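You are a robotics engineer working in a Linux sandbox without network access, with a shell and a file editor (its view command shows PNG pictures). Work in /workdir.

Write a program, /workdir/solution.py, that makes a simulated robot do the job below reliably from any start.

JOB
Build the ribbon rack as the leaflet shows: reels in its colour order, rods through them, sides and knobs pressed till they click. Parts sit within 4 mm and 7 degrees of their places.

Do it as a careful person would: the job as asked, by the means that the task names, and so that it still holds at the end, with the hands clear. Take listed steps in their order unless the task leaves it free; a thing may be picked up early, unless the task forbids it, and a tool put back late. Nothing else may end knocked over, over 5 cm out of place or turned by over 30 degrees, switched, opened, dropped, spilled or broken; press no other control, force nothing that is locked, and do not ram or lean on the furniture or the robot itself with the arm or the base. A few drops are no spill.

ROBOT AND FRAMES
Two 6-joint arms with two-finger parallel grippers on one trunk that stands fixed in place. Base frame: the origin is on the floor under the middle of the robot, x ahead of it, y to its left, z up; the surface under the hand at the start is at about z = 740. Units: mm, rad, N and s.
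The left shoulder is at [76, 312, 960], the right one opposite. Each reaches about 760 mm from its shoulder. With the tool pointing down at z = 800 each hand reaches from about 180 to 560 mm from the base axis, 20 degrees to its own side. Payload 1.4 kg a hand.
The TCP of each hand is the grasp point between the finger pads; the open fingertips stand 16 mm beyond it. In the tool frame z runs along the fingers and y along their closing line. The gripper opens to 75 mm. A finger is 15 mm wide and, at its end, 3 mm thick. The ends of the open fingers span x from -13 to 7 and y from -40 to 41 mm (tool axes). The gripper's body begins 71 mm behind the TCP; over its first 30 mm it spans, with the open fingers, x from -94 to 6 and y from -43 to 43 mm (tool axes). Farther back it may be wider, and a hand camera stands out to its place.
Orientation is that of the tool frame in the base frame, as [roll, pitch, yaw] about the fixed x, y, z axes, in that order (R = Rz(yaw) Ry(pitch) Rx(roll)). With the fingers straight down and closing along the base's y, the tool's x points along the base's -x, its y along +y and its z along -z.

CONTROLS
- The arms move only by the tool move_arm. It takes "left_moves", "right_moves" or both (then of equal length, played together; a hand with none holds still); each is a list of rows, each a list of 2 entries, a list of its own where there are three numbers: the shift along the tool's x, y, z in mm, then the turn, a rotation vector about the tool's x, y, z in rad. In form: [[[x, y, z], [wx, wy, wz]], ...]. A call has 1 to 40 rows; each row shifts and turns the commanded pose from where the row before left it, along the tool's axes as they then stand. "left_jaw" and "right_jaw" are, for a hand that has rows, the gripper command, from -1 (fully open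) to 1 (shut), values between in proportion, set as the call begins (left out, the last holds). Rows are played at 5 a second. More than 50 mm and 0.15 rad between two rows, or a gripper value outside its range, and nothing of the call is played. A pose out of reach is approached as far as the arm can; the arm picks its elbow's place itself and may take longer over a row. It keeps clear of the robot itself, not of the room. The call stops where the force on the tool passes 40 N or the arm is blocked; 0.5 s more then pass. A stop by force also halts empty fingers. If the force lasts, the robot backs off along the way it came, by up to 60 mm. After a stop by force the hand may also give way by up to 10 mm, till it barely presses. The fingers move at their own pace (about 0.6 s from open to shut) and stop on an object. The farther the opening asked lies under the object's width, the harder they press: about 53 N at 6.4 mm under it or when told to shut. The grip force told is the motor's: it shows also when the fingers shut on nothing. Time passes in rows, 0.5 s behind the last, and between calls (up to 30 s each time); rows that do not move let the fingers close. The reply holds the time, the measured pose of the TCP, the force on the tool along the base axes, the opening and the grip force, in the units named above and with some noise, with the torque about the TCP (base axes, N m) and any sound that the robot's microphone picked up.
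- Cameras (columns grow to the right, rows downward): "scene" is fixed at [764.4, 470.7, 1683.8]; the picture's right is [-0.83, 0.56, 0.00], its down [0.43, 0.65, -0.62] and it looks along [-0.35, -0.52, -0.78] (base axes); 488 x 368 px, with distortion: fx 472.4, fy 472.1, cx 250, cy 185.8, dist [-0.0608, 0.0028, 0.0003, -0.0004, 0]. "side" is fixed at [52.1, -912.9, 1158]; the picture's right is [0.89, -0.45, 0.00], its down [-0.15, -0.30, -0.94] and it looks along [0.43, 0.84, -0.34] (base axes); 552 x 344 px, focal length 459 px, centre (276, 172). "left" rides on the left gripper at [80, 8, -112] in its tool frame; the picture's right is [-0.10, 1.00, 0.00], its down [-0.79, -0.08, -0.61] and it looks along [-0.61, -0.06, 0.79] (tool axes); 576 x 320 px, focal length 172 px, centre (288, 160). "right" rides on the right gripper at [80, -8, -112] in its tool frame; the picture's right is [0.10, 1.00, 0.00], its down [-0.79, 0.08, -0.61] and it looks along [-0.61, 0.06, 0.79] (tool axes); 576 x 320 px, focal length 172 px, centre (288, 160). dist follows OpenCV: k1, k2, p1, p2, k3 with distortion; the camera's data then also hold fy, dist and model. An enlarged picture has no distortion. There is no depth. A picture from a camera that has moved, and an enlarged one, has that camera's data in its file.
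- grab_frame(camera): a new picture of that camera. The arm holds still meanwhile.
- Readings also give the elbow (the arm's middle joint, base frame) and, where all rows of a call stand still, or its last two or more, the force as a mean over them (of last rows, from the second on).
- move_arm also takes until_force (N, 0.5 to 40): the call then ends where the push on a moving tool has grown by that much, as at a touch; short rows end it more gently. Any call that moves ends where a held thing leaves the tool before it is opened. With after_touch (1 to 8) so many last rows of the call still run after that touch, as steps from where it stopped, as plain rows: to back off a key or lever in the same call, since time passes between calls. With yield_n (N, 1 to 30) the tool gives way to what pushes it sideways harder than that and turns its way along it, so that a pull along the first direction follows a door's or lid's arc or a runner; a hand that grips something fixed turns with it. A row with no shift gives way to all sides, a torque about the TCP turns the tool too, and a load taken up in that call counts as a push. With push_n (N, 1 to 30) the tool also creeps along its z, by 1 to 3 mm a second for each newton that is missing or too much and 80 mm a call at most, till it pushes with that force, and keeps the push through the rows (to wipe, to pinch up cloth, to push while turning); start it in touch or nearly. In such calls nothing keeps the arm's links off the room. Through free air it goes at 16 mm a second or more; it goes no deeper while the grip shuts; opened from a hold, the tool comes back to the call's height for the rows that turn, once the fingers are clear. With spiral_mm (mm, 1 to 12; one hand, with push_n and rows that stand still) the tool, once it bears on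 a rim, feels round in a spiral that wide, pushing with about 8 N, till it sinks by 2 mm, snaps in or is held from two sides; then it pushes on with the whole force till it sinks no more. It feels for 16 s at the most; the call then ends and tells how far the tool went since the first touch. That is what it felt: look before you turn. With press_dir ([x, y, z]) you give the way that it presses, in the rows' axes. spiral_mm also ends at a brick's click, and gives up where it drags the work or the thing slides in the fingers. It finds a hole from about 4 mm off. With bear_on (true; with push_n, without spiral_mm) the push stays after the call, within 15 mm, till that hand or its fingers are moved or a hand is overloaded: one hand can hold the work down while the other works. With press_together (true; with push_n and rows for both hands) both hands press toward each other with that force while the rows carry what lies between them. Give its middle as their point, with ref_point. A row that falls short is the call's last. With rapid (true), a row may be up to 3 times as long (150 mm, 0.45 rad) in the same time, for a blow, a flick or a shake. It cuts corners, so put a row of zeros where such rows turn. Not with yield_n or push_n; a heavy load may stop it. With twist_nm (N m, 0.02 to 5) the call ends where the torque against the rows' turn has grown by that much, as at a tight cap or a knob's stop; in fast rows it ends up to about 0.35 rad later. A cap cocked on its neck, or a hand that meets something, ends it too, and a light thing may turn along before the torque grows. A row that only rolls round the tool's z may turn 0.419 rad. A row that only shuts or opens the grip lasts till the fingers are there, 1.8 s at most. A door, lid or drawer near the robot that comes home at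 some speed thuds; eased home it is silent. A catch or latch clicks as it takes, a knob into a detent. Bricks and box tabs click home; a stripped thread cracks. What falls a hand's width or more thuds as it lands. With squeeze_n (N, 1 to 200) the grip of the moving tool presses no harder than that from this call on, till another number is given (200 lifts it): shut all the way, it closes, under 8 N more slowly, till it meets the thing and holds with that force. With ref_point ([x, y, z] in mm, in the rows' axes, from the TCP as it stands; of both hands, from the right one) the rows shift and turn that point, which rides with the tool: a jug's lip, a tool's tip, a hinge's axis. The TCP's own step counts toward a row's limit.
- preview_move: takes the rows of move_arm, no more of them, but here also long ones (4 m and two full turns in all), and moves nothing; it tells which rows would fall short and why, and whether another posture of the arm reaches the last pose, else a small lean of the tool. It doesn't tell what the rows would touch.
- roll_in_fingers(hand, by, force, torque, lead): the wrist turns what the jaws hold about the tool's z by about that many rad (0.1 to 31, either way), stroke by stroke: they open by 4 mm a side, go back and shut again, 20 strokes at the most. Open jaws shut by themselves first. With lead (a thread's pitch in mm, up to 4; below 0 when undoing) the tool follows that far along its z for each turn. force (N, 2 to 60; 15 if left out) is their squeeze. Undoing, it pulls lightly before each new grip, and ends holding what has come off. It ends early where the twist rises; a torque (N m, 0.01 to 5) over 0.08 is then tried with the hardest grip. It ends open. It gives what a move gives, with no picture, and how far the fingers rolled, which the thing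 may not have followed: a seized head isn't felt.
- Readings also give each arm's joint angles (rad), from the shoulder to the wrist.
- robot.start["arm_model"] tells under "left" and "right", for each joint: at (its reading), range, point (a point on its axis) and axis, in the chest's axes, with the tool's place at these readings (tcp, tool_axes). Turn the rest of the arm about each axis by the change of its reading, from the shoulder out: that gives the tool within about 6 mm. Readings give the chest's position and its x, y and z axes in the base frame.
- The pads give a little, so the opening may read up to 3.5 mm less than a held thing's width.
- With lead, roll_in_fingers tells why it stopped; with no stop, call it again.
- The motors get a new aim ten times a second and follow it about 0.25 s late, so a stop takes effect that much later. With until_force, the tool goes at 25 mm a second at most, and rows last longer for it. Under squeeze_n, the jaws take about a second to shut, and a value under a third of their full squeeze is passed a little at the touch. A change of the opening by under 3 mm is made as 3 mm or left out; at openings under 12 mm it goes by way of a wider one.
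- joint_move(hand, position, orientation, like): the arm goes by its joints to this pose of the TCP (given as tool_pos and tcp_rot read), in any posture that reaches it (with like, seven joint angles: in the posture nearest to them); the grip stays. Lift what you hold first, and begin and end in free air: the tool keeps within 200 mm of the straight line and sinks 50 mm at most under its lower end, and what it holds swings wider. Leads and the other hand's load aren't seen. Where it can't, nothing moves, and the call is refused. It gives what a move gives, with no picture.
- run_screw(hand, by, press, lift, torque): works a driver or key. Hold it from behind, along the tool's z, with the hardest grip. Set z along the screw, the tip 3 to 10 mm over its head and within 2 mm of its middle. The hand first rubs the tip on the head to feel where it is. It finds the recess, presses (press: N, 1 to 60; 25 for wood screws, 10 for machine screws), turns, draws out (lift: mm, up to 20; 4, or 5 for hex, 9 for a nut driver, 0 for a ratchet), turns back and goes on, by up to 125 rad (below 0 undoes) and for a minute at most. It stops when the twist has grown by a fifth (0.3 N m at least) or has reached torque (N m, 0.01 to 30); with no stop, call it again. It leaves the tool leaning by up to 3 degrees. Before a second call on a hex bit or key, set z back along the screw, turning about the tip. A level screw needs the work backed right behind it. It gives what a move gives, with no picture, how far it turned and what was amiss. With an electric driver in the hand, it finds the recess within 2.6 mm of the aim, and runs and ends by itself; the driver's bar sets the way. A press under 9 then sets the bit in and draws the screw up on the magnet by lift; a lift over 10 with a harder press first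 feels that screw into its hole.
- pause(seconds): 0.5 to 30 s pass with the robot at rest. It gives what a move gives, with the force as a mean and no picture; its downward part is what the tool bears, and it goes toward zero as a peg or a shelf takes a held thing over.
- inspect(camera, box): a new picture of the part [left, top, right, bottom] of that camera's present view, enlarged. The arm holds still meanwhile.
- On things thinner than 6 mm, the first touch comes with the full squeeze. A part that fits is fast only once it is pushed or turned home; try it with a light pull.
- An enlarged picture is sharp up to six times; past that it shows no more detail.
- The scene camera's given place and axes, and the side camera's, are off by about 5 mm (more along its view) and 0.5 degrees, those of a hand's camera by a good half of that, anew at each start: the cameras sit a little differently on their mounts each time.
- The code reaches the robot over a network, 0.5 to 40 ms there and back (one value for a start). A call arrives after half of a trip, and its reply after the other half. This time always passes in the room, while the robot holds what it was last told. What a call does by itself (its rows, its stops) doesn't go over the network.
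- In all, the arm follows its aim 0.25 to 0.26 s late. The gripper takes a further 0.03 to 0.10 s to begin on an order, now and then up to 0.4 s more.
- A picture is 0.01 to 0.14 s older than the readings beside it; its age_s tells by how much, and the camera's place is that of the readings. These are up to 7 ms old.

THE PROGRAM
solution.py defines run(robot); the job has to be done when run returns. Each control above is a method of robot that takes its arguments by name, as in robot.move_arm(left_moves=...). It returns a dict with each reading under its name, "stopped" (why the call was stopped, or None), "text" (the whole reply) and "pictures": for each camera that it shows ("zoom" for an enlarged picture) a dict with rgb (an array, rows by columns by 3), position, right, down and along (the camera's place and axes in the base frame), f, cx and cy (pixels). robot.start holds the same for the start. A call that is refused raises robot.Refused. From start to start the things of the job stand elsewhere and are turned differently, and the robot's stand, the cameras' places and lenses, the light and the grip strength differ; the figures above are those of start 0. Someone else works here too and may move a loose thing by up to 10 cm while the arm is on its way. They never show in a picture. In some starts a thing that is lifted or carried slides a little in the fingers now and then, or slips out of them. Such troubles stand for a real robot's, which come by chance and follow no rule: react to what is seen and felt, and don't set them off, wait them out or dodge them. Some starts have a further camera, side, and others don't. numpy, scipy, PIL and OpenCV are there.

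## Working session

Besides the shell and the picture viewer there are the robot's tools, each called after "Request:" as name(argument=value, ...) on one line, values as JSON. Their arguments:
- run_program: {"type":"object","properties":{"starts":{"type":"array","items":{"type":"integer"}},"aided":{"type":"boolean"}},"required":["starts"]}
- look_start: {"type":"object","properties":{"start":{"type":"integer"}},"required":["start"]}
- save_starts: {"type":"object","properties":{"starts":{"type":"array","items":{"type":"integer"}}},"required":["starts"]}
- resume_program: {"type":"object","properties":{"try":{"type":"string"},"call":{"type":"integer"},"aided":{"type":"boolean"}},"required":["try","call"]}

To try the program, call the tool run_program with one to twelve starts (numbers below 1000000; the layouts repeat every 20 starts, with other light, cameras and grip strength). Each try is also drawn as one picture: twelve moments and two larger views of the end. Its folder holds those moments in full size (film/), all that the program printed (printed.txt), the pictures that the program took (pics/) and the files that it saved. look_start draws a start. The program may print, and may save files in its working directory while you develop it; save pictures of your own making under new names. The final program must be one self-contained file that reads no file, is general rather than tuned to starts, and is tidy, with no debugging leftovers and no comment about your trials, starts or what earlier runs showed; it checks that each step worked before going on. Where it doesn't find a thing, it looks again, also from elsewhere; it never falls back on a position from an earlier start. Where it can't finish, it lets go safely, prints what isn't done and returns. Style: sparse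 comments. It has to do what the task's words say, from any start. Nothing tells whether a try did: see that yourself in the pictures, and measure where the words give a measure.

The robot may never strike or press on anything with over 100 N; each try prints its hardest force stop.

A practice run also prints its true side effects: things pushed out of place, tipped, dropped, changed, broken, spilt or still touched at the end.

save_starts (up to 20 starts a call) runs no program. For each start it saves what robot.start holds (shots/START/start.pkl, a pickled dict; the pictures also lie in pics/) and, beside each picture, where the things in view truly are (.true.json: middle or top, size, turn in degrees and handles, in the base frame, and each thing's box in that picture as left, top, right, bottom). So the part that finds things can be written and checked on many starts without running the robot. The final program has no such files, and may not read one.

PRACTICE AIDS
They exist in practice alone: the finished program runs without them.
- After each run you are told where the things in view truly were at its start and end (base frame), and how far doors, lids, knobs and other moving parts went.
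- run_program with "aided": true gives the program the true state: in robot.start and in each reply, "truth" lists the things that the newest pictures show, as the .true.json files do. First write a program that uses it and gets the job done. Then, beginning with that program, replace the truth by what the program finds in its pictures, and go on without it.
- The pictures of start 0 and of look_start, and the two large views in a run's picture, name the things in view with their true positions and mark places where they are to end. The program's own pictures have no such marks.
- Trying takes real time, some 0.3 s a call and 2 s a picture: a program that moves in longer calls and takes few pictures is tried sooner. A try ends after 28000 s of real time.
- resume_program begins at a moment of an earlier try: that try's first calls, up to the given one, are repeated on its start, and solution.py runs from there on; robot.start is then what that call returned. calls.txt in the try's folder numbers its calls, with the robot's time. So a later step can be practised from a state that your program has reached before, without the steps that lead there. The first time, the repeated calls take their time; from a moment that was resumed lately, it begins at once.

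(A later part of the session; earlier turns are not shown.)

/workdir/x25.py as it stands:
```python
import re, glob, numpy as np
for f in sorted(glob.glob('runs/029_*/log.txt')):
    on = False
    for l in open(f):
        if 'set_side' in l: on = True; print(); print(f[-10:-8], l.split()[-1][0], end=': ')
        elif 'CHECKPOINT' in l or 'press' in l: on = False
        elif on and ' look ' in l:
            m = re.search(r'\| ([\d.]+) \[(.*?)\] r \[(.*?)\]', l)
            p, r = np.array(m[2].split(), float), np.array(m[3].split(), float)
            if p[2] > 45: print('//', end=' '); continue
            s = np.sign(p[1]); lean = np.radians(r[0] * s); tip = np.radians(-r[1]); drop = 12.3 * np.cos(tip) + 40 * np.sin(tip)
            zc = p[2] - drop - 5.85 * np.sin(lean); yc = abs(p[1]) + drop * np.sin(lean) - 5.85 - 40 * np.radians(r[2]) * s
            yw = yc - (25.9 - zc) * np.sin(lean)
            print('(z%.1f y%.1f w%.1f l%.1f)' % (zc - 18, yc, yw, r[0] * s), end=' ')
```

Request:
run_program(starts=[60,61,63,65,68,70,72,75,76,77,78,79], aided=true)

```text
start 60: the program ran to its end; ended at 1254 s after 761 calls; force stops 0; side effects: none; picture: runs/030_start60/film.png
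truly, at the start (base frame, mm): rod middle [433.0, 165.0, 769.0], turned -90.0 degrees; rod middle [433.0, -445.0, 769.0], turned -90.0 degrees; red ribbon reel middle [513.0, -305.0, 777.0], turned 180.0 degrees; orange ribbon reel middle [353.0, 25.0, 777.0], turned 180.0 degrees; yellow ribbon reel middle [513.0, 95.0, 777.0], turned 180.0 degrees; green ribbon reel middle [353.0, -375.0, 777.0], turned 180.0 degrees; teal ribbon reel middle [513.0, 25.0, 777.0], turned 180.0 degrees; blue ribbon reel middle [513.0, -375.0, 777.0], turned 180.0 degrees; purple ribbon reel middle [353.0, -305.0, 777.0], turned 180.0 degrees; pink ribbon reel middle [353.0, 95.0, 777.0], turned 180.0 degrees; top rail middle [543.0, -140.0, 764.0], turned -90.0 degrees; rack side middle [433.0, 235.0, 798.0], turned -90.0 degrees; rod knob middle [433.0, 60.0, 761.0], turned 0.0 degrees; rack side middle [433.0, -515.0, 798.0], turned -90.0 degrees; rod knob middle [433.0, -340.0, 761.0], turned 0.0 degrees; rack base middle [394.0, -140.0, 763.0], turned -90.0 degrees
truly, at the end (base frame, mm): rod middle [443.0, -141.0, 794.0], turned -180.0 degrees; rod middle [353.0, -141.0, 794.0], turned -180.0 degrees; red ribbon reel middle [354.0, -102.0, 796.0], turned -179.0 degrees; orange ribbon reel middle [354.0, -130.0, 795.0], turned 0.0 degrees; yellow ribbon reel middle [355.0, -157.0, 796.0], turned -180.0 degrees; green ribbon reel middle [354.0, -183.0, 795.0], turned 0.0 degrees; teal ribbon reel middle [443.0, -103.0, 796.0], turned 180.0 degrees; blue ribbon reel middle [443.0, -131.0, 796.0], turned -180.0 degrees; purple ribbon reel middle [443.0, -157.0, 795.0], turned -180.0 degrees; pink ribbon reel middle [443.0, -182.0, 796.0], turned -180.0 degrees; top rail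 middle [399.0, -142.0, 846.0], turned 90.0 degrees; rack side middle [398.0, -82.0, 803.0], turned -90.0 degrees; rod knob middle [443.0, -221.0, 794.0], turned 0.0 degrees; rack side middle [398.0, -204.0, 803.0], turned -90.0 degrees; rod knob middle [354.0, -221.0, 794.0], turned 0.0 degrees; rack base middle [395.0, -143.0, 763.0], turned -90.0 degrees
The rack is built.

start 61: the program ran to its end; ended at 1657 s after 978 calls; force stops 0; side effects: rr knob0 is still touched; picture: runs/030_start61/film.png
truly, at the start (base frame, mm): rod middle [433.0, 165.0, 769.0], turned -90.0 degrees; rod middle [433.0, -445.0, 769.0], turned -90.0 degrees; red ribbon reel middle [513.0, -305.0, 777.0], turned 180.0 degrees; orange ribbon reel middle [353.0, 25.0, 777.0], turned 180.0 degrees; yellow ribbon reel middle [513.0, 95.0, 777.0], turned 180.0 degrees; green ribbon reel middle [353.0, -375.0, 777.0], turned 180.0 degrees; teal ribbon reel middle [513.0, 25.0, 777.0], turned 180.0 degrees; blue ribbon reel middle [513.0, -375.0, 777.0], turned 180.0 degrees; purple ribbon reel middle [353.0, -305.0, 777.0], turned 180.0 degrees; pink ribbon reel middle [353.0, 95.0, 777.0], turned 180.0 degrees; top rail middle [543.0, -140.0, 764.0], turned -90.0 degrees; rack side middle [433.0, 235.0, 798.0], turned -90.0 degrees; rod knob middle [433.0, 60.0, 761.0], turned 0.0 degrees; rack side middle [433.0, -515.0, 798.0], turned -90.0 degrees; rod knob middle [433.0, -340.0, 761.0], turned 0.0 degrees; rack base middle [394.0, -140.0, 763.0], turned -90.0 degrees
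truly, at the end (base frame, mm): rod middle [281.0, 469.0, 778.0], turned -124.0 degrees; rod middle [279.0, 366.0, 793.0], turned -121.0 degrees; red ribbon reel middle [246.0, 387.0, 791.0], turned -80.0 degrees; orange ribbon reel middle [268.0, 373.0, 793.0], turned -61.0 degrees; yellow ribbon reel middle [291.0, 359.0, 795.0], turned -80.0 degrees; green ribbon reel middle [313.0, 345.0, 797.0], turned -77.0 degrees; teal ribbon reel middle [294.0, 462.0, 779.0], turned -90.0 degrees; blue ribbon reel middle [318.0, 447.0, 781.0], turned -85.0 degrees; purple ribbon reel middle [340.0, 433.0, 784.0], turned -77.0 degrees; pink ribbon reel middle [362.0, 419.0, 786.0], turned -76.0 degrees; top rail middle [558.0, -67.0, 764.0], turned -93.0 degrees; rack side middle [252.0, 436.0, 792.0], turned -32.0 degrees; rod knob middle [397.0, 12.0, 788.0], turned -91.0 degrees; rack side middle [356.0, 371.0, 801.0], turned -32.0 degrees; rod knob middle [346.0, 324.0, 800.0], turned 44.0 degrees; ribbon rack board middle [439.0, -74.0, 754.0], turned -89.0 degrees
Gave up: the left knob does not click.
The hands may not be clear: the right hand does not know its way.
Not in the rack: left knob, rail.

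start 63: the program ran to its end; ended at 1209 s after 729 calls; force stops 0; side effects: none; picture: runs/030_start63/film.png
truly, at the start (base frame, mm): rod middle [433.0, 165.0, 769.0], turned -90.0 degrees; rod middle [433.0, -445.0, 769.0], turned -90.0 degrees; red ribbon reel middle [513.0, -305.0, 777.0], turned 180.0 degrees; orange ribbon reel middle [353.0, 25.0, 777.0], turned 180.0 degrees; yellow ribbon reel middle [513.0, 95.0, 777.0], turned 180.0 degrees; green ribbon reel middle [353.0, -375.0, 777.0], turned 180.0 degrees; teal ribbon reel middle [513.0, 25.0, 777.0], turned 180.0 degrees; blue ribbon reel middle [513.0, -375.0, 777.0], turned 180.0 degrees; purple ribbon reel middle [353.0, -305.0, 777.0], turned 180.0 degrees; pink ribbon reel middle [353.0, 95.0, 777.0], turned 180.0 degrees; top rail middle [543.0, -140.0, 764.0], turned -90.0 degrees; rack side middle [433.0, 235.0, 798.0], turned -90.0 degrees; rod knob middle [433.0, 60.0, 761.0], turned 0.0 degrees; rack side middle [433.0, -515.0, 798.0], turned -90.0 degrees; rod knob middle [433.0, -340.0, 761.0], turned 0.0 degrees; rack base middle [394.0, -140.0, 763.0], turned -90.0 degrees
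truly, at the end (base frame, mm): rod middle [441.0, -140.0, 794.0], turned -180.0 degrees; rod middle [352.0, -140.0, 794.0], turned -179.0 degrees; red ribbon reel middle [352.0, -102.0, 796.0], turned -180.0 degrees; orange ribbon reel middle [352.0, -128.0, 796.0], turned -180.0 degrees; yellow ribbon reel middle [352.0, -155.0, 796.0], turned -180.0 degrees; green ribbon reel middle [352.0, -181.0, 796.0], turned 180.0 degrees; teal ribbon reel middle [442.0, -101.0, 796.0], turned -180.0 degrees; blue ribbon reel middle [442.0, -127.0, 796.0], turned -179.0 degrees; purple ribbon reel middle [442.0, -153.0, 796.0], turned 0.0 degrees; pink ribbon reel middle [443.0, -180.0, 796.0], turned -180.0 degrees; top rail middle [397.0, -142.0, 846.0], turned -90.0 degrees; rack side middle [396.0, -80.0, 803.0], turned -90.0 degrees; rod knob middle [442.0, -219.0, 794.0], turned 0.0 degrees; rack side middle [397.0, -202.0, 803.0], turned -90.0 degrees; rod knob middle [353.0, -219.0, 794.0], turned 1.0 degrees; rack base middle [393.0, -141.0, 763.0], turned -90.0 degrees
The rack is built.

start 65: the program ran to its end; ended at 1304 s after 835 calls; force stops 0; side effects: none; picture: runs/030_start65/film.png
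truly, at the start (base frame, mm): rod middle [433.0, 165.0, 769.0], turned -90.0 degrees; rod middle [433.0, -445.0, 769.0], turned -90.0 degrees; red ribbon reel middle [513.0, -305.0, 777.0], turned 180.0 degrees; orange ribbon reel middle [353.0, 25.0, 777.0], turned 180.0 degrees; yellow ribbon reel middle [513.0, 95.0, 777.0], turned 180.0 degrees; green ribbon reel middle [353.0, -375.0, 777.0], turned 180.0 degrees; teal ribbon reel middle [513.0, 25.0, 777.0], turned 180.0 degrees; blue ribbon reel middle [513.0, -375.0, 777.0], turned 180.0 degrees; purple ribbon reel middle [353.0, -305.0, 777.0], turned 180.0 degrees; pink ribbon reel middle [353.0, 95.0, 777.0], turned 180.0 degrees; top rail middle [543.0, -140.0, 764.0], turned -90.0 degrees; rack side middle [433.0, 235.0, 798.0], turned -90.0 degrees; rod knob middle [433.0, 60.0, 761.0], turned 0.0 degrees; rack side middle [433.0, -515.0, 798.0], turned -90.0 degrees; rod knob middle [433.0, -340.0, 761.0], turned 0.0 degrees; rack base middle [394.0, -140.0, 763.0], turned -90.0 degrees
truly, at the end (base frame, mm): rod middle [445.0, -140.0, 794.0], turned 180.0 degrees; rod middle [354.0, -140.0, 794.0], turned -180.0 degrees; red ribbon reel middle [355.0, -102.0, 796.0], turned -179.0 degrees; orange ribbon reel middle [354.0, -129.0, 796.0], turned 175.0 degrees; yellow ribbon reel middle [355.0, -156.0, 796.0], turned 180.0 degrees; green ribbon reel middle [355.0, -182.0, 795.0], turned 0.0 degrees; teal ribbon reel middle [444.0, -102.0, 796.0], turned 180.0 degrees; blue ribbon reel middle [444.0, -127.0, 796.0], turned 0.0 degrees; purple ribbon reel middle [444.0, -154.0, 796.0], turned -180.0 degrees; pink ribbon reel middle [444.0, -181.0, 796.0], turned 179.0 degrees; top rail middle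 [399.0, -141.0, 846.0], turned 90.0 degrees; rack side middle [399.0, -81.0, 803.0], turned -90.0 degrees; rod knob middle [444.0, -220.0, 794.0], turned 0.0 degrees; rack side middle [399.0, -203.0, 803.0], turned -90.0 degrees; rod knob middle [355.0, -220.0, 794.0], turned 0.0 degrees; rack base middle [396.0, -142.0, 763.0], turned -90.0 degrees
The rack is built.

start 68: the program ran to its end; ended at 1127 s after 667 calls; force stops 0; side effects: none; picture: runs/030_start68/film.png
truly, at the start (base frame, mm): rod middle [483.0, 165.0, 769.0], turned -90.0 degrees; rod middle [483.0, -445.0, 769.0], turned -90.0 degrees; red ribbon reel middle [563.0, -305.0, 777.0], turned 180.0 degrees; orange ribbon reel middle [403.0, 25.0, 777.0], turned 180.0 degrees; yellow ribbon reel middle [563.0, 95.0, 777.0], turned 180.0 degrees; green ribbon reel middle [403.0, -375.0, 777.0], turned 180.0 degrees; teal ribbon reel middle [563.0, 25.0, 777.0], turned 180.0 degrees; blue ribbon reel middle [563.0, -375.0, 777.0], turned 180.0 degrees; purple ribbon reel middle [403.0, -305.0, 777.0], turned 180.0 degrees; pink ribbon reel middle [403.0, 95.0, 777.0], turned 180.0 degrees; top rail middle [593.0, -140.0, 764.0], turned -90.0 degrees; rack side middle [483.0, 235.0, 798.0], turned -90.0 degrees; rod knob middle [483.0, 60.0, 761.0], turned 0.0 degrees; rack side middle [483.0, -515.0, 798.0], turned -90.0 degrees; rod knob middle [483.0, -340.0, 761.0], turned 0.0 degrees; rack base middle [444.0, -140.0, 763.0], turned -90.0 degrees
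truly, at the end (base frame, mm): rod middle [493.0, -140.0, 794.0], turned -179.0 degrees; rod middle [403.0, -140.0, 794.0], turned -180.0 degrees; red ribbon reel middle [404.0, -103.0, 796.0], turned -180.0 degrees; orange ribbon reel middle [403.0, -129.0, 796.0], turned -180.0 degrees; yellow ribbon reel middle [403.0, -154.0, 796.0], turned 0.0 degrees; green ribbon reel middle [402.0, -181.0, 795.0], turned -180.0 degrees; teal ribbon reel middle [492.0, -102.0, 795.0], turned -180.0 degrees; blue ribbon reel middle [494.0, -127.0, 796.0], turned -180.0 degrees; purple ribbon reel middle [493.0, -153.0, 796.0], turned -180.0 degrees; pink ribbon reel middle [494.0, -180.0, 795.0], turned 0.0 degrees; top rail middle [449.0, -141.0, 846.0], turned -90.0 degrees; rack side middle [448.0, -80.0, 803.0], turned -90.0 degrees; rod knob middle [493.0, -219.0, 794.0], turned 1.0 degrees; rack side middle [448.0, -202.0, 803.0], turned -90.0 degrees; rod knob middle [403.0, -219.0, 794.0], turned 0.0 degrees; rack base middle [444.0, -141.0, 763.0], turned -90.0 degrees
The rack is built.

start 70: the program ran to its end; ended at 1028 s after 596 calls; force stops 0; side effects: none; picture: runs/030_start70/film.png
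truly, at the start (base frame, mm): rod middle [383.0, 115.0, 769.0], turned -90.0 degrees; rod middle [383.0, -495.0, 769.0], turned -90.0 degrees; red ribbon reel middle [463.0, -355.0, 777.0], turned 180.0 degrees; orange ribbon reel middle [303.0, -25.0, 777.0], turned 180.0 degrees; yellow ribbon reel middle [463.0, 45.0, 777.0], turned 180.0 degrees; green ribbon reel middle [303.0, -425.0, 777.0], turned 180.0 degrees; teal ribbon reel middle [463.0, -25.0, 777.0], turned 180.0 degrees; blue ribbon reel middle [463.0, -425.0, 777.0], turned 180.0 degrees; purple ribbon reel middle [303.0, -355.0, 777.0], turned 180.0 degrees; pink ribbon reel middle [303.0, 45.0, 777.0], turned 180.0 degrees; top rail middle [493.0, -190.0, 764.0], turned -90.0 degrees; rack side middle [383.0, 185.0, 798.0], turned -90.0 degrees; rod knob middle [383.0, 10.0, 761.0], turned 0.0 degrees; rack side middle [383.0, -565.0, 798.0], turned -90.0 degrees; rod knob middle [383.0, -390.0, 761.0], turned 0.0 degrees; rack base middle [344.0, -190.0, 763.0], turned -90.0 degrees
truly, at the end (base frame, mm): rod middle [394.0, -191.0, 794.0], turned 180.0 degrees; rod middle [304.0, -190.0, 794.0], turned 180.0 degrees; red ribbon reel middle [304.0, -153.0, 796.0], turned 179.0 degrees; orange ribbon reel middle [303.0, -179.0, 796.0], turned 0.0 degrees; yellow ribbon reel middle [304.0, -206.0, 795.0], turned 0.0 degrees; green ribbon reel middle [303.0, -232.0, 795.0], turned 180.0 degrees; teal ribbon reel middle [394.0, -153.0, 796.0], turned 180.0 degrees; blue ribbon reel middle [394.0, -178.0, 796.0], turned 180.0 degrees; purple ribbon reel middle [394.0, -205.0, 796.0], turned 180.0 degrees; pink ribbon reel middle [394.0, -230.0, 795.0], turned 0.0 degrees; top rail middle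 [348.0, -192.0, 846.0], turned -90.0 degrees; rack side middle [349.0, -131.0, 803.0], turned -90.0 degrees; rod knob middle [394.0, -270.0, 794.0], turned 0.0 degrees; rack side middle [349.0, -253.0, 803.0], turned -90.0 degrees; rod knob middle [304.0, -269.0, 794.0], turned 180.0 degrees; rack base middle [345.0, -192.0, 763.0], turned -90.0 degrees
The rack is built.

start 72: the program ran to its end; ended at 310 s after 149 calls; force stops 0; side effects: none; picture: runs/030_start72/film.png
truly, at the start (base frame, mm): rod middle [433.0, 165.0, 769.0], turned -90.0 degrees; rod middle [433.0, -445.0, 769.0], turned -90.0 degrees; red ribbon reel middle [513.0, -305.0, 777.0], turned 180.0 degrees; orange ribbon reel middle [353.0, 25.0, 777.0], turned 180.0 degrees; yellow ribbon reel middle [513.0, 95.0, 777.0], turned 180.0 degrees; green ribbon reel middle [353.0, -375.0, 777.0], turned 180.0 degrees; teal ribbon reel middle [513.0, 25.0, 777.0], turned 180.0 degrees; blue ribbon reel middle [513.0, -375.0, 777.0], turned 180.0 degrees; purple ribbon reel middle [353.0, -305.0, 777.0], turned 180.0 degrees; pink ribbon reel middle [353.0, 95.0, 777.0], turned 180.0 degrees; top rail middle [543.0, -140.0, 764.0], turned -90.0 degrees; rack side middle [433.0, 235.0, 798.0], turned -90.0 degrees; rod knob middle [433.0, 60.0, 761.0], turned 0.0 degrees; rack side middle [433.0, -515.0, 798.0], turned -90.0 degrees; rod knob middle [433.0, -340.0, 761.0], turned 0.0 degrees; rack base middle [394.0, -140.0, 763.0], turned -90.0 degrees
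truly, at the end (base frame, mm): rod middle [433.0, 165.0, 769.0], turned -90.0 degrees; rod middle [433.0, -445.0, 769.0], turned -90.0 degrees; red ribbon reel middle [513.0, -305.0, 778.0], turned 180.0 degrees; orange ribbon reel middle [353.0, 25.0, 778.0], turned 180.0 degrees; yellow ribbon reel middle [513.0, 95.0, 778.0], turned 180.0 degrees; green ribbon reel middle [353.0, -375.0, 778.0], turned 180.0 degrees; teal ribbon reel middle [454.0, -7.0, 760.0], turned -88.0 degrees; blue ribbon reel middle [443.0, -127.0, 796.0], turned 180.0 degrees; purple ribbon reel middle [443.0, -154.0, 796.0], turned 0.0 degrees; pink ribbon reel middle [443.0, -181.0, 796.0], turned 180.0 degrees; top rail middle [543.0, -140.0, 764.0], turned -90.0 degrees; rack side middle [433.0, 235.0, 798.0], turned -90.0 degrees; rod knob middle [433.0, 60.0, 761.0], turned 0.0 degrees; rack side middle [433.0, -515.0, 798.0], turned -90.0 degrees; rod knob middle [433.0, -340.0, 761.0], turned 0.0 degrees; rack base middle [394.0, -140.0, 763.0], turned -90.0 degrees
Gave up: there is no way to take the teal reel.
Not in the rack: teal reel, red reel, orange reel, yellow reel, green reel, left side, right side, left rod, right rod, right knob, left knob, rail.

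start 75: the program ran to its end; ended at 1154 s after 665 calls; force stops 0; side effects: none; picture: runs/030_start75/film.png
truly, at the start (base frame, mm): rod middle [483.0, 165.0, 769.0], turned -90.0 degrees; rod middle [483.0, -445.0, 769.0], turned -90.0 degrees; red ribbon reel middle [563.0, -305.0, 777.0], turned 180.0 degrees; orange ribbon reel middle [403.0, 25.0, 777.0], turned 180.0 degrees; yellow ribbon reel middle [563.0, 95.0, 777.0], turned 180.0 degrees; green ribbon reel middle [403.0, -375.0, 777.0], turned 180.0 degrees; teal ribbon reel middle [563.0, 25.0, 777.0], turned 180.0 degrees; blue ribbon reel middle [563.0, -375.0, 777.0], turned 180.0 degrees; purple ribbon reel middle [403.0, -305.0, 777.0], turned 180.0 degrees; pink ribbon reel middle [403.0, 95.0, 777.0], turned 180.0 degrees; top rail middle [593.0, -140.0, 764.0], turned -90.0 degrees; rack side middle [483.0, 235.0, 798.0], turned -90.0 degrees; rod knob middle [483.0, 60.0, 761.0], turned 0.0 degrees; rack side middle [483.0, -515.0, 798.0], turned -90.0 degrees; rod knob middle [483.0, -340.0, 761.0], turned 0.0 degrees; rack base middle [444.0, -140.0, 763.0], turned -90.0 degrees
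truly, at the end (base frame, mm): rod middle [493.0, -139.0, 794.0], turned -179.0 degrees; rod middle [404.0, -140.0, 794.0], turned -180.0 degrees; red ribbon reel middle [404.0, -102.0, 796.0], turned -180.0 degrees; orange ribbon reel middle [403.0, -129.0, 796.0], turned -180.0 degrees; yellow ribbon reel middle [404.0, -154.0, 795.0], turned 0.0 degrees; green ribbon reel middle [404.0, -182.0, 795.0], turned 0.0 degrees; teal ribbon reel middle [493.0, -100.0, 796.0], turned 0.0 degrees; blue ribbon reel middle [494.0, -129.0, 795.0], turned 0.0 degrees; purple ribbon reel middle [494.0, -154.0, 796.0], turned -180.0 degrees; pink ribbon reel middle [493.0, -180.0, 796.0], turned -180.0 degrees; top rail middle [448.0, -141.0, 846.0], turned 90.0 degrees; rack side middle [448.0, -80.0, 803.0], turned -90.0 degrees; rod knob middle [494.0, -219.0, 794.0], turned 1.0 degrees; rack side middle [448.0, -202.0, 803.0], turned -90.0 degrees; rod knob middle [404.0, -219.0, 794.0], turned 0.0 degrees; rack base middle [445.0, -141.0, 763.0], turned -90.0 degrees
The rack is built.

start 76: the program ran to its end; ended at 1038 s after 629 calls; force stops 0; side effects: none; picture: runs/030_start76/film.png
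truly, at the start (base frame, mm): rod middle [433.0, 165.0, 769.0], turned -90.0 degrees; rod middle [433.0, -445.0, 769.0], turned -90.0 degrees; red ribbon reel middle [513.0, -305.0, 777.0], turned 180.0 degrees; orange ribbon reel middle [353.0, 25.0, 777.0], turned 180.0 degrees; yellow ribbon reel middle [513.0, 95.0, 777.0], turned 180.0 degrees; green ribbon reel middle [353.0, -375.0, 777.0], turned 180.0 degrees; teal ribbon reel middle [513.0, 25.0, 777.0], turned 180.0 degrees; blue ribbon reel middle [513.0, -375.0, 777.0], turned 180.0 degrees; purple ribbon reel middle [353.0, -305.0, 777.0], turned 180.0 degrees; pink ribbon reel middle [353.0, 95.0, 777.0], turned 180.0 degrees; top rail middle [543.0, -140.0, 764.0], turned -90.0 degrees; rack side middle [433.0, 235.0, 798.0], turned -90.0 degrees; rod knob middle [433.0, 60.0, 761.0], turned 0.0 degrees; rack side middle [433.0, -515.0, 798.0], turned -90.0 degrees; rod knob middle [433.0, -340.0, 761.0], turned 0.0 degrees; rack base middle [394.0, -140.0, 763.0], turned -90.0 degrees
truly, at the end (base frame, mm): rod middle [442.0, -141.0, 794.0], turned 180.0 degrees; rod middle [353.0, -141.0, 794.0], turned 180.0 degrees; red ribbon reel middle [353.0, -103.0, 796.0], turned 180.0 degrees; orange ribbon reel middle [353.0, -130.0, 796.0], turned 180.0 degrees; yellow ribbon reel middle [352.0, -156.0, 796.0], turned 180.0 degrees; green ribbon reel middle [352.0, -182.0, 796.0], turned -180.0 degrees; teal ribbon reel middle [444.0, -103.0, 796.0], turned 179.0 degrees; blue ribbon reel middle [443.0, -130.0, 796.0], turned 180.0 degrees; purple ribbon reel middle [443.0, -155.0, 796.0], turned 0.0 degrees; pink ribbon reel middle [444.0, -182.0, 796.0], turned 180.0 degrees; top rail middle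 [397.0, -142.0, 846.0], turned 90.0 degrees; rack side middle [398.0, -81.0, 803.0], turned -90.0 degrees; rod knob middle [442.0, -220.0, 794.0], turned 0.0 degrees; rack side middle [398.0, -203.0, 803.0], turned -90.0 degrees; rod knob middle [353.0, -220.0, 794.0], turned 0.0 degrees; rack base middle [395.0, -142.0, 763.0], turned -90.0 degrees
The rack is built.

start 77: the program ran to its end; ended at 1461 s after 908 calls; force stops 0; side effects: none; picture: runs/030_start77/film.png
truly, at the start (base frame, mm): rod middle [533.0, 165.0, 769.0], turned -90.0 degrees; rod middle [533.0, -445.0, 769.0], turned -90.0 degrees; red ribbon reel middle [613.0, -305.0, 777.0], turned 180.0 degrees; orange ribbon reel middle [453.0, 25.0, 777.0], turned 180.0 degrees; yellow ribbon reel middle [613.0, 95.0, 777.0], turned 180.0 degrees; green ribbon reel middle [453.0, -375.0, 777.0], turned 180.0 degrees; teal ribbon reel middle [613.0, 25.0, 777.0], turned 180.0 degrees; blue ribbon reel middle [613.0, -375.0, 777.0], turned 180.0 degrees; purple ribbon reel middle [453.0, -305.0, 777.0], turned 180.0 degrees; pink ribbon reel middle [453.0, 95.0, 777.0], turned 180.0 degrees; top rail middle [643.0, -140.0, 764.0], turned -90.0 degrees; rack side middle [533.0, 235.0, 798.0], turned -90.0 degrees; rod knob middle [533.0, 60.0, 761.0], turned 0.0 degrees; rack side middle [533.0, -515.0, 798.0], turned -90.0 degrees; rod knob middle [533.0, -340.0, 761.0], turned 0.0 degrees; rack base middle [494.0, -140.0, 763.0], turned -90.0 degrees
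truly, at the end (base frame, mm): rod middle [545.0, -138.0, 794.0], turned -180.0 degrees; rod middle [454.0, -136.0, 794.0], turned -180.0 degrees; red ribbon reel middle [453.0, -100.0, 796.0], turned -1.0 degrees; orange ribbon reel middle [454.0, -128.0, 796.0], turned 0.0 degrees; yellow ribbon reel middle [455.0, -152.0, 795.0], turned 0.0 degrees; green ribbon reel middle [455.0, -180.0, 796.0], turned 179.0 degrees; teal ribbon reel middle [545.0, -101.0, 795.0], turned -180.0 degrees; blue ribbon reel middle [543.0, -127.0, 796.0], turned -180.0 degrees; purple ribbon reel middle [544.0, -153.0, 796.0], turned 0.0 degrees; pink ribbon reel middle [543.0, -179.0, 795.0], turned -180.0 degrees; top rail middle [414.0, -488.0, 756.0], turned -89.0 degrees; rack side middle [499.0, -79.0, 803.0], turned -90.0 degrees; rod knob middle [533.0, 60.0, 761.0], turned 0.0 degrees; rack side middle [499.0, -201.0, 803.0], turned -90.0 degrees; rod knob middle [408.0, 13.0, 761.0], turned -89.0 degrees; rack base middle [495.0, -140.0, 763.0], turned -90.0 degrees
Gave up: the left hand does not know its way.
Not in the rack: right knob, left knob, rail.

start 78: the program ran to its end; ended at 1181 s after 732 calls; force stops 0; side effects: none; picture: runs/030_start78/film.png
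truly, at the start (base frame, mm): rod middle [433.0, 265.0, 769.0], turned -90.0 degrees; rod middle [433.0, -345.0, 769.0], turned -90.0 degrees; red ribbon reel middle [513.0, -205.0, 777.0], turned 180.0 degrees; orange ribbon reel middle [353.0, 125.0, 777.0], turned 180.0 degrees; yellow ribbon reel middle [513.0, 195.0, 777.0], turned 180.0 degrees; green ribbon reel middle [353.0, -275.0, 777.0], turned 180.0 degrees; teal ribbon reel middle [513.0, 125.0, 777.0], turned 180.0 degrees; blue ribbon reel middle [513.0, -275.0, 777.0], turned 180.0 degrees; purple ribbon reel middle [353.0, -205.0, 777.0], turned 180.0 degrees; pink ribbon reel middle [353.0, 195.0, 777.0], turned 180.0 degrees; top rail middle [520.0, -75.0, 761.0], turned 101.0 degrees; rack side middle [433.0, 335.0, 798.0], turned -90.0 degrees; rod knob middle [433.0, 160.0, 761.0], turned 0.0 degrees; rack side middle [433.0, -415.0, 798.0], turned -90.0 degrees; rod knob middle [433.0, -240.0, 761.0], turned 0.0 degrees; pink tray middle [558.0, -595.0, 751.0], turned 0.0 degrees
truly, at the end (base frame, mm): rod middle [444.0, -41.0, 794.0], turned -180.0 degrees; rod middle [354.0, -41.0, 794.0], turned -179.0 degrees; red ribbon reel middle [354.0, -3.0, 796.0], turned 0.0 degrees; orange ribbon reel middle [353.0, -29.0, 796.0], turned 178.0 degrees; yellow ribbon reel middle [354.0, -56.0, 796.0], turned 0.0 degrees; green ribbon reel middle [354.0, -83.0, 796.0], turned 0.0 degrees; teal ribbon reel middle [444.0, -2.0, 796.0], turned 180.0 degrees; blue ribbon reel middle [444.0, -28.0, 796.0], turned 0.0 degrees; purple ribbon reel middle [443.0, -55.0, 796.0], turned 0.0 degrees; pink ribbon reel middle [443.0, -82.0, 796.0], turned 0.0 degrees; top rail middle [398.0, -43.0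, 846.0], turned -90.0 degrees; rack side middle [398.0, 19.0, 803.0], turned -90.0 degrees; rod knob middle [444.0, -120.0, 794.0], turned 0.0 degrees; rack side middle [399.0, -103.0, 803.0], turned -90.0 degrees; rod knob middle [355.0, -120.0, 794.0], turned 1.0 degrees; pink tray middle [558.0, -595.0, 751.0], turned 0.0 degrees
The rack is built.

start 79: the program ran to its end; ended at 1162 s after 698 calls; force stops 0; side effects: none; picture: runs/030_start79/film.png
truly, at the start (base frame, mm): rod middle [483.0, 215.0, 769.0], turned -90.0 degrees; rod middle [483.0, -395.0, 769.0], turned -90.0 degrees; red ribbon reel middle [563.0, -255.0, 777.0], turned 180.0 degrees; orange ribbon reel middle [403.0, 75.0, 777.0], turned 180.0 degrees; yellow ribbon reel middle [563.0, 145.0, 777.0], turned 180.0 degrees; green ribbon reel middle [403.0, -325.0, 777.0], turned 180.0 degrees; teal ribbon reel middle [563.0, 75.0, 777.0], turned 180.0 degrees; blue ribbon reel middle [563.0, -325.0, 777.0], turned 180.0 degrees; purple ribbon reel middle [403.0, -255.0, 777.0], turned 180.0 degrees; pink ribbon reel middle [403.0, 145.0, 777.0], turned 180.0 degrees; top rail middle [593.0, -90.0, 764.0], turned -90.0 degrees; rack side middle [483.0, 285.0, 798.0], turned -90.0 degrees; rod knob middle [483.0, 110.0, 761.0], turned 0.0 degrees; rack side middle [483.0, -465.0, 798.0], turned -90.0 degrees; rod knob middle [483.0, -290.0, 761.0], turned 0.0 degrees; rack base middle [444.0, -90.0, 763.0], turned -90.0 degrees
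truly, at the end (base frame, mm): rod middle [493.0, -90.0, 794.0], turned -180.0 degrees; rod middle [404.0, -90.0, 794.0], turned -180.0 degrees; red ribbon reel middle [404.0, -52.0, 796.0], turned -179.0 degrees; orange ribbon reel middle [403.0, -79.0, 796.0], turned 180.0 degrees; yellow ribbon reel middle [403.0, -106.0, 796.0], turned -180.0 degrees; green ribbon reel middle [404.0, -131.0, 796.0], turned 180.0 degrees; teal ribbon reel middle [494.0, -52.0, 796.0], turned 179.0 degrees; blue ribbon reel middle [494.0, -78.0, 796.0], turned 180.0 degrees; purple ribbon reel middle [493.0, -106.0, 796.0], turned 180.0 degrees; pink ribbon reel middle [494.0, -131.0, 796.0], turned -179.0 degrees; top rail middle [448.0, -91.0, 846.0], turned -90.0 degrees; rack side middle [448.0, -31.0, 803.0], turned -90.0 degrees; rod knob middle [494.0, -170.0, 794.0], turned -180.0 degrees; rack side middle [449.0, -153.0, 803.0], turned -90.0 degrees; rod knob middle [404.0, -169.0, 794.0], turned 0.0 degrees; rack base middle [445.0, -92.0, 763.0], turned -90.0 degrees
The rack is built.
```

```bash
cd /workdir; grep -n "SNAG\|CRASH" runs/030_*/log.txt | cut -c1-160
```

```text
runs/030_start60/log.txt:257:    SNAG the left side does not find its slot
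runs/030_start60/log.txt:496:    SNAG the left hand does not know its way
runs/030_start60/log.txt:506:    SNAG the left hand does not know its way
runs/030_start61/log.txt:526:    SNAG the left knob does not click
runs/030_start61/log.txt:577:    SNAG the left knob does not click
runs/030_start61/log.txt:666:    SNAG the left knob does not click
runs/030_start61/log.txt:716:    SNAG the left knob does not click
runs/030_start61/log.txt:806:    SNAG the left knob does not click
runs/030_start61/log.txt:857:    SNAG the left knob does not click
runs/030_start61/log.txt:972:    SNAG the left knob does not click
runs/030_start61/log.txt:1023:    SNAG the left knob does not click
runs/030_start61/log.txt:1147:    SNAG the left knob does not click
runs/030_start61/log.txt:1152:    SNAG a move was cut short: stopped in row 29 (left hand): the held thing left the tool; the commanded pose is now the measured
runs/030_start61/log.txt:1178:    SNAG the right hand does not know its way
runs/030_start61/log.txt:1188:    SNAG the right hand does not know its way
runs/030_start63/log.txt:317:    SNAG the right side does not find its slot
runs/030_start65/log.txt:148:    SNAG a move was cut short: stopped in row 9 (right hand): the held thing left the tool; the commanded pose is now the measured 
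runs/030_start65/log.txt:279:    SNAG the left side does not find its slot
runs/030_start65/log.txt:323:    SNAG the left side does not find its slot
runs/030_start65/log.txt:384:    SNAG the left side does not find its slot
runs/030_start72/log.txt:98:    SNAG a move was cut short: stopped in row 7 (left hand): the held thing left the tool; the commanded pose is now the measured on
runs/030_start72/log.txt:107:  SNAG there is no way to take the teal reel
runs/030_start72/log.txt:112:  SNAG there is no way to take the teal reel
runs/030_start72/log.txt:116:  SNAG there is no way to take the teal reel
runs/030_start72/log.txt:120:  SNAG there is no way to take the teal reel
runs/030_start72/log.txt:124:  SNAG there is no way to take the teal reel
runs/030_start72/log.txt:128:  SNAG there is no way to take the teal reel
runs/030_start72/log.txt:132:  SNAG there is no way to take the teal reel
runs/030_start72/log.txt:136:  SNAG there is no way to take the teal reel
runs/030_start75/log.txt:99:    SNAG the blue reel has shifted in the hand
runs/030_start75/log.txt:138:    SNAG the teal reel has shifted in the hand
runs/030_start77/log.txt:374:    SNAG the right side does not find its slot
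runs/030_start77/log.txt:419:    SNAG the right side does not find its slot
runs/030_start77/log.txt:626:    SNAG the left hand does not know its way
runs/030_start77/log.txt:631:  SNAG the left hand does not know its way
runs/030_start77/log.txt:657:    SNAG the left hand does not know its way
runs/030_start77/log.txt:662:  SNAG the left hand does not know its way
runs/030_start77/log.txt:689:    SNAG the left hand does not know its way
runs/030_start77/log.txt:694:  SNAG the left hand does not know its way
runs/030_start77/log.txt:721:    SNAG the left hand does not know its way
runs/030_start77/log.txt:726:  SNAG the left hand does not know its way
runs/030_start77/log.txt:752:    SNAG the left hand does not know its way
runs/030_start78/log.txt:287:    SNAG the left side does not find its slot
runs/030_start78/log.txt:431:    SNAG the grip on the rod missed
runs/030_start79/log.txt:135:    SNAG the red reel has shifted in the hand
```

```bash
cd /workdir && sed -i 's/runs\/029_\*/runs\/030_*/' x25.py && python3 x25.py | sed 's/ w[0-9.]*//g' | cut -c1-330
```

```text
60 l: // // (z1.5 y56.3 l5.1) (z-0.0 y56.4 l4.8) (z0.2 y56.4 l3.7) (z0.1 y56.5 l5.1) (z8.0 y61.5 l6.7) (z1.9 y56.5 l6.9) (z1.0 y56.5 l6.6) (z0.2 y56.6 l5.6) (z0.1 y56.6 l6.6) // (z1.3 y56.1 l3.9) (z-0.1 y56.2 l3.4) (z-0.1 y56.1 l2.1) (z0.1 y56.5 l3.7) 
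60 l: // // (z1.8 y56.1 l4.9) (z-0.2 y56.3 l4.8) (z-0.0 y56.2 l3.9) (z-0.0 y56.2 l4.9) // (z3.8 y56.2 l7.0) (z0.0 y56.7 l6.7) (z0.1 y56.6 l5.6) (z0.1 y56.7 l6.7) // (z1.8 y56.0 l3.7) (z-0.1 y56.0 l3.2) (z0.0 y56.0 l2.0) (z-3.0 y56.5 l3.5) (z-10.3 y55.5 l-0.1) 
60 r: // // (z4.2 y55.4 l4.6) (z-4.8 y56.2 l4.6) (z-11.1 y55.7 l-0.0) 
61 l: // // (z3.1 y55.9 l5.2) (z-0.8 y56.0 l4.4) (z-0.5 y56.1 l4.0) (z-0.6 y56.0 l4.7) // (z1.0 y56.2 l6.9) (z0.4 y56.0 l6.1) (z0.0 y55.9 l5.0) (z-0.1 y56.2 l6.6) // (z2.1 y55.5 l3.5) (z-0.6 y55.6 l2.7) (z-0.1 y55.5 l1.8) (z-6.9 y55.9 l3.4) (z-10.7 y55.3 l0.0) 
61 r: // // (z4.0 y55.3 l5.2) (z-4.5 y56.0 l4.5) (z-11.2 y55.4 l-0.4) 
63 l: // // (z1.9 y55.9 l4.8) (z-0.1 y55.9 l4.5) (z-1.5 y56.0 l3.6) (z-4.2 y56.3 l4.6) (z-9.3 y56.0 l0.1) 
63 r: // // (z4.1 y54.7 l5.1) (z-1.1 y55.1 l4.6) (z-0.8 y55.1 l3.3) (z-1.0 y54.9 l4.2) // (z3.8 y54.7 l6.4) (z-1.0 y55.5 l6.3) (z-1.8 y55.5 l5.0) (z-0.8 y55.5 l6.8) // (z2.9 y54.6 l3.3) (z-1.0 y54.6 l2.8) (z-1.4 y54.7 l1.6) (z-1.5 y54.9 l3.3) 
63 r: // // (z2.9 y54.9 l5.0) (z-0.6 y55.2 l4.8) (z-1.0 y55.1 l3.7) (z-1.0 y55.3 l4.9) // (z2.2 y55.2 l6.6) (z-0.8 y55.7 l6.7) (z-0.6 y55.6 l5.1) (z-0.8 y55.6 l6.8) // (z2.1 y54.9 l4.0) (z-0.6 y54.9 l3.1) (z-1.4 y54.8 l1.9) (z-6.0 y55.4 l3.6) (z-11.2 y54.4 l-0.3) 
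65 l: // // (z1.6 y55.9 l4.8) (z0.5 y56.0 l4.7) (z0.2 y56.1 l3.8) (z0.1 y56.0 l4.6) // (z2.2 y56.1 l7.0) (z0.3 y56.3 l6.3) (z0.4 y56.2 l5.2) (z0.3 y56.5 l6.7) // (z2.6 y55.6 l3.6) (z0.1 y55.6 l3.0) (z-0.0 y55.5 l1.6) (z0.1 y55.8 l3.4) 
65 l: // // (z3.3 y55.7 l4.9) (z0.4 y55.9 l4.7) (z0.2 y55.8 l3.8) (z0.4 y56.0 l4.9) // (z2.8 y56.2 l7.1) (z-0.1 y56.2 l6.6) (z0.3 y56.2 l5.7) (z0.2 y56.4 l6.9) // (z1.2 y55.8 l3.7) (z-0.2 y55.7 l3.1) (z0.1 y55.7 l2.1) (z0.1 y55.8 l3.4) 
65 r: // // (z3.5 y54.6 l4.9) (z-0.3 y55.3 l4.8) (z-0.5 y55.5 l4.1) (z-2.0 y55.2 l5.1) // (z3.8 y54.8 l6.7) (z0.0 y55.7 l6.9) (z-1.0 y57.8 l6.0) (z-1.0 y57.5 l7.5) // (z3.0 y54.8 l3.4) (z0.0 y55.3 l3.7) (z-0.1 y55.1 l2.4) (z-1.5 y55.4 l3.5) 
65 r: // // (z1.7 y55.1 l4.9) (z-0.2 y55.6 l5.2) (z-0.5 y58.2 l4.4) (z-0.8 y58.0 l5.7) // (z4.4 y55.0 l6.9) (z-0.5 y57.0 l6.9) (z-0.9 y57.8 l5.9) (z-1.2 y57.6 l7.3) // (z2.7 y54.9 l3.3) (z0.1 y55.3 l3.5) (z-7.1 y55.5 l1.8) (z-10.8 y55.2 l0.1) 
65 r: // // (z2.8 y55.1 l4.6) (z-4.1 y55.7 l4.5) (z-11.3 y55.3 l-0.1) 
68 l: // // (z0.5 y55.2 l5.0) (z0.2 y55.3 l4.8) (z0.3 y55.2 l3.8) (z0.4 y55.3 l5.1) // (z1.7 y55.2 l7.0) (z0.8 y55.3 l6.7) (z-0.6 y55.8 l5.8) (z-1.4 y55.8 l6.5) // (z2.0 y54.8 l3.5) (z-4.8 y55.0 l3.2) (z-10.7 y54.6 l-0.0) 
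68 r: // // (z3.1 y55.3 l5.1) (z-1.2 y55.5 l4.6) (z-1.4 y55.4 l3.6) (z-1.3 y55.5 l4.8) // (z3.2 y55.5 l7.2) (z-0.9 y55.9 l6.4) (z-1.4 y55.8 l5.3) (z-2.5 y56.6 l5.9) // (z2.9 y55.2 l3.7) (z-4.6 y55.3 l2.8) (z-10.9 y55.2 l0.0) 
70 l: // // (z1.9 y55.7 l4.9) (z-1.5 y56.2 l5.0) (z-3.0 y56.1 l4.0) (z-10.7 y55.6 l0.1) 
70 r: // // (z3.5 y55.2 l5.0) (z-3.0 y55.6 l4.8) (z-11.0 y55.1 l-0.2) 
75 l: // // (z2.4 y55.5 l4.6) (z0.3 y56.0 l4.8) (z0.0 y56.0 l3.6) (z-1.2 y56.1 l5.1) // (z-1.0 y56.7 l7.1) (z-1.5 y56.4 l6.6) (z-1.5 y56.2 l5.6) (z-1.6 y56.2 l6.8) // (z2.5 y55.3 l3.7) (z-0.4 y55.3 l3.0) (z-1.8 y55.7 l1.9) (z-8.0 y55.8 l3.1) (z-10.8 y55.2 l-0.0) 
75 r: // // // (z2.8 y55.6 l5.0) (z-4.1 y56.0 l4.7) (z-11.2 y55.1 l0.1) 
76 l: // // (z1.6 y55.7 l5.2) (z-0.0 y55.9 l4.8) (z0.2 y55.8 l3.9) (z0.1 y55.9 l4.9) // (z0.6 y56.2 l7.3) (z0.3 y56.1 l6.8) (z0.3 y56.0 l5.7) (z0.3 y56.2 l6.9) // (z1.5 y55.5 l3.7) (z0.0 y55.5 l3.3) (z-3.6 y55.9 l2.2) (z-10.8 y55.3 l0.1) 
76 r: // // (z3.2 y55.3 l4.7) (z-3.7 y55.7 l4.7) (z-11.1 y55.1 l-0.4) 
77 l: // // (z0.2 y56.4 l4.9) (z-2.4 y56.9 l5.6) (z-4.4 y56.7 l4.0) (z-10.2 y56.0 l0.3) 
77 r: // // (z2.5 y55.6 l5.1) (z-0.4 y55.8 l5.0) (z-0.9 y55.7 l3.8) (z-0.9 y55.8 l4.9) // (z4.1 y55.6 l7.2) (z-0.2 y56.1 l6.9) (z-0.4 y56.2 l6.3) (z-0.3 y56.1 l6.7) // (z4.8 y55.0 l3.5) (z-0.6 y55.4 l3.3) (z-0.9 y55.2 l1.9) (z-0.7 y55.3 l3.4) 
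77 r: // // (z5.3 y55.1 l4.8) (z-0.7 y55.7 l4.8) (z-1.4 y55.5 l3.9) (z-0.9 y56.0 l5.2) // (z6.1 y55.3 l6.7) (z-0.0 y56.0 l6.6) (z0.9 y56.7 l5.8) (z0.4 y56.1 l6.8) // (z6.6 y54.8 l3.3) (z-0.7 y55.4 l3.3) (z-0.6 y55.1 l2.2) (z-0.5 y55.5 l3.6) 
77 r: // // (z4.8 y55.1 l5.0) (z-1.0 y55.7 l4.9) (z-1.5 y55.5 l4.1) (z-2.0 y55.9 l5.3) // (z6.4 y55.3 l6.8) (z-0.2 y56.0 l6.7) (z-0.1 y56.2 l6.1) (z0.1 y56.4 l6.8) // (z4.2 y54.9 l3.2) (z-1.3 y55.2 l2.9) (z-6.0 y55.7 l1.9) (z-10.8 y55.1 l-0.1) 
78 l: // // (z2.7 y55.5 l4.8) (z-0.6 y55.6 l4.1) (z-0.0 y55.8 l3.3) (z-0.2 y55.8 l4.5) // (z2.6 y55.7 l6.8) (z0.1 y55.7 l6.1) (z0.3 y56.0 l5.2) (z0.1 y56.0 l6.2) // (z3.7 y54.9 l2.9) (z-0.2 y55.3 l2.9) (z0.1 y55.2 l1.6) (z-0.0 y55.1 l2.8) 
78 l: // // (z1.6 y55.5 l5.4) (z-1.7 y55.4 l4.5) (z-0.3 y55.4 l3.8) (z-0.3 y55.3 l4.7) // (z2.5 y55.7 l7.1) (z-0.1 y56.1 l6.6) (z0.1 y56.0 l5.5) (z-1.9 y56.2 l7.0) // (z2.9 y55.2 l3.6) (z-3.9 y55.3 l3.1) (z-10.6 y54.9 l0.0) 
78 r: // // (z5.0 y55.2 l4.7) (z-0.8 y55.7 l4.6) (z-5.9 y56.1 l3.7) (z-10.3 y55.2 l-0.0) 
79 l: // // (z2.9 y55.6 l5.2) (z-0.1 y55.6 l4.6) (z-0.4 y55.6 l3.8) (z-0.4 y55.7 l4.5) // (z1.8 y55.9 l7.0) (z-0.0 y56.0 l6.3) (z-0.5 y56.9 l5.5) (z0.0 y55.8 l6.3) // (z1.1 y55.4 l3.5) (z-0.7 y55.3 l2.6) (z-3.6 y55.8 l2.1) (z-11.0 y55.2 l-0.0) 
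79 r: // // (z3.3 y55.4 l4.7) (z-0.6 y55.7 l4.6) (z-1.0 y55.6 l3.5) (z-0.8 y55.7 l4.8) // (z3.7 y55.5 l6.9) (z-0.3 y56.0 l6.8) (z-0.4 y56.1 l6.1) (z-0.3 y55.8 l6.2) // (z3.4 y55.2 l3.5) (z-3.9 y55.5 l3.0) (z-11.1 y55.2 l0.2) 
```

```bash
cd /workdir && sed -n 482,580p runs/030_start61/log.txt | cut -c1-170
```

```text
    glide x1 miss [ 0.5 -0.3 -0.6] [ 0.2 -0.2 -0.2]
    #529 move_arm stops so far: 1
    jaws r 20.2
    #530 look r p155 ag 0.56 d0.5 b0.78 | 0.70 [ 35.8 154.4   9.9] r [ -0.0 -89.7] slip 0.2 err [-2.2 -0.3  1.0]
    #531 move_arm stops so far: 1
    glide x1 miss [1.4 0.2 1.3] [ 0.5 -0.2 -0.1]
  #532 look l p156 ag 0.80 d0.9 b0.88
  #532 t897 set_knob right
    #533 move_arm stops so far: 1
    #534 look r p157 ag 0.71 d1.3 b0.94 | 0.58 [  44.0 -123.7   67.7] r [ 0.7 -0.0] slip -0.0 err [ 0.5 -2.5  0.3]
    #535 move_arm stops so far: 1
    glide x1 miss [ 0.4 -0.8  0.5] [-0.1 -0.2 -0.1]
    #536 look r p158 ag 0.73 d0.7 b0.67 | 0.59 [  45.2 -107.7   45.3] r [-0.5 -0.2] slip 0.1 | base [0.2 0.1 0.0] r [0.0 0.0 0.4]
    #537 move_arm stops so far: 1
    #538 move_arm stops so far: 1
    #539 look l p159 ag 0.64 d1.7 b0.88
    #540 move_arm stops so far: 1
    glide x1 miss [-0.5 -0.8 -0.1] [ 0.0  0.2 -0.1]
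    #541 look l p160 ag 0.58 d1.0 b0.64 | base [ 0.4 -1.1  0.0] r [0.0 0.0 0.2]
    #542 move_arm stops so far: 1
    glide x1 miss [ 0.4  1.8 -1.5] [ 0.3 -0.1  0.6]
    #543 move_arm stops so far: 1
    #544 look l p161 ag 0.55 d0.4 b0.60
    #545 move_arm stops so far: 1
    glide x1 miss [-2.1 -0.4 -0.1] [ 0.1  0.1 -0.0]
    #546 move_arm stops so far: 1
    jaws l 20.5
    #547 look r p162 ag 0.78 d0.4 b0.81 | 0.67 [  43.2 -103.4   42.4] r [-0.7 -0.1] slip 0.1 err [-0.0 -2.3  0.7]
    #548 move_arm stops so far: 1
    settle x1 miss [ 0.4 -1.4  0.2] [-0.1 -0.2 -0.3]
    #549 look r p163 ag 0.80 d0.6 b0.79 | 0.86 [ 45.5 -97.6  44.9] r [-0.3 -0.1] slip 0.2 err [ 0.8 -2.7  1.1]
    #550 move_arm stops so far: 1
    glide x1 miss [0.9 0.1 0.7] [-0.1 -0.1 -0.2]
    steer x1 miss [0.9 0.1 0.7] [-0.1 -0.1 -0.2]
    #551 look r p164 ag 0.81 d0.4 b0.87 | 0.88 [ 46.0 -87.6  46.2] r [ 0.4 -0.0] slip -0.3 err [ 0.2 -2.6  0.8]
    #552 move_arm stops so far: 1
    glide x1 miss [ 0.6 -3.9 -0.5] [-0.7 -0.2 -0.3]
    #552 t936 press
      #553 move_arm stops so far: 1
      push right F [ 4.5 -8.1 -1.6] at [ 44.6 -86.7  56.7] left F [-1.1  8.7 -0.7] at [45.6 87.3 51.8]
      #554 move_arm stops so far: 2|stopped in row 3 (left hand): the arm was blocked; the commanded pose is now the measured one
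      #555 joint_move stops so far: 2
      #556 joint_move stops so far: 2
      push right F [ 0.0 -0.5  0.7] at [ 44.6 -87.2  56.2] left F [-0.5  0.3 -0.5] at [43.9 88.3 50.5]
    SNAG the left knob does not click
CHECKPOINT before recover call 556
#556 t941 recover
  #557 pause stops so far: 2
  #558 joint_move stops so far: 2
  #559 joint_move stops so far: 2
  #560 move_arm stops so far: 2
  #561 move_arm stops so far: 2
  glide x1 miss [-0.5  0.1 -0.0] [-0.3 -0.4 -0.1]
  #562 move_arm stops so far: 2
  glide x1 miss [-0.6 -0.5  0.4] [-0.3  0.2  0.0]
#562 t950 install left knob
  #564 look l p165 ag 0.61 d1.4 b0.69
  #564 t950 set_knob right
    #565 move_arm stops so far: 2
    #566 look r p166 ag 0.65 d1.4 b0.67 | 0.55 [  45.5 -123.4   64.5] r [0.2 0.3] slip 0.0
    #567 move_arm stops so far: 2
    glide x1 miss [ 1.2 -0.4  1.9] [-0.1 -0.2 -0.1]
    #568 look r p167 ag 0.78 d1.1 b0.76 | 0.75 [  46.0 -104.3   47.0] r [-0.3 -0.1] slip 0.2 err [ 0.2 -2.2  0.0]
    #569 move_arm stops so far: 2
    #570 move_arm stops so far: 2
    #571 look l p168 ag 0.64 d1.7 b0.88
    #572 move_arm stops so far: 2
    glide x1 miss [ 0.4 -0.5  1.3] [ 0.2 -0.0  0.1]
    #573 look l p169 ag 0.58 d0.9 b0.60
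    #574 move_arm stops so far: 2
    glide x1 miss [ 0.3  2.9 -3.1] [0.6 0.1 0.7]
    #575 move_arm stops so far: 2
    #576 look l p170 ag 0.53 d0.3 b0.61
    #577 move_arm stops so far: 2
    glide x1 miss [-2.7 -0.8 -2.1] [0.2 0.1 0.0]
    #578 move_arm stops so far: 2
    jaws l 20.5
    #579 look r p171 ag 0.81 d0.7 b0.85 | 0.80 [  44.7 -101.6   44.8] r [-0.4  0.0] slip 0.2 err [ 0.6 -2.5  0.2] | base [-0.3 -3.0  0.0] r [0.0 0.0 0.3]
    #580 move_arm stops so far: 2
    #581 move_arm stops so far: 2
    settle x2 miss [ 0.5 -0.1  0.3] [ 0.1 -0.2 -0.1]
    #582 look r p172 ag 0.80 d0.2 b0.83 | 0.88 [ 45.6 -96.8  45.3] r [-0.0  0.2] slip 0.1 err [ 0.7 -2.3  0.7]
    #583 move_arm stops so far: 2
    glide x1 miss [ 0.1  0.4 -0.6] [-0.2 -0.1 -0.2]
    steer x1 miss [ 0.1  0.4 -0.6] [-0.2 -0.1 -0.2]
    #584 look r p173 ag 0.77 d0.4 b0.79 | 0.86 [ 45.3 -87.9  44.9] r [0.2 0.1] slip -0.4 err [ 0.0 -1.9  1.1]
    #585 move_arm stops so far: 2
    glide x1 miss [ 0.6  0.0 -0.7] [-0.0 -0.5  0.1]
    #585 t978 press
      #586 move_arm stops so far: 2
      push right F [ 6.9 -9.7 -2.0] at [ 45.0 -86.6  55.7] left F [-0.7  9.7 -2.4] at [44.9 86.4 49.8]
      #587 move_arm stops so far: 3|stopped in row 3 (left hand): the arm was blocked; the commanded pose is now the measured one
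      #588 joint_move stops so far: 3
      #589 joint_move stops so far: 3
      push right F [-0.6 -0.4 -0.1] at [ 44.9 -87.3  55.3] left F [-0.4  0.2  0.6] at [43.3 87.5 48.3]
    SNAG the left knob does not click
CHECKPOINT before recover call 589
#589 t983 recover
  #590 pause stops so far: 3
```

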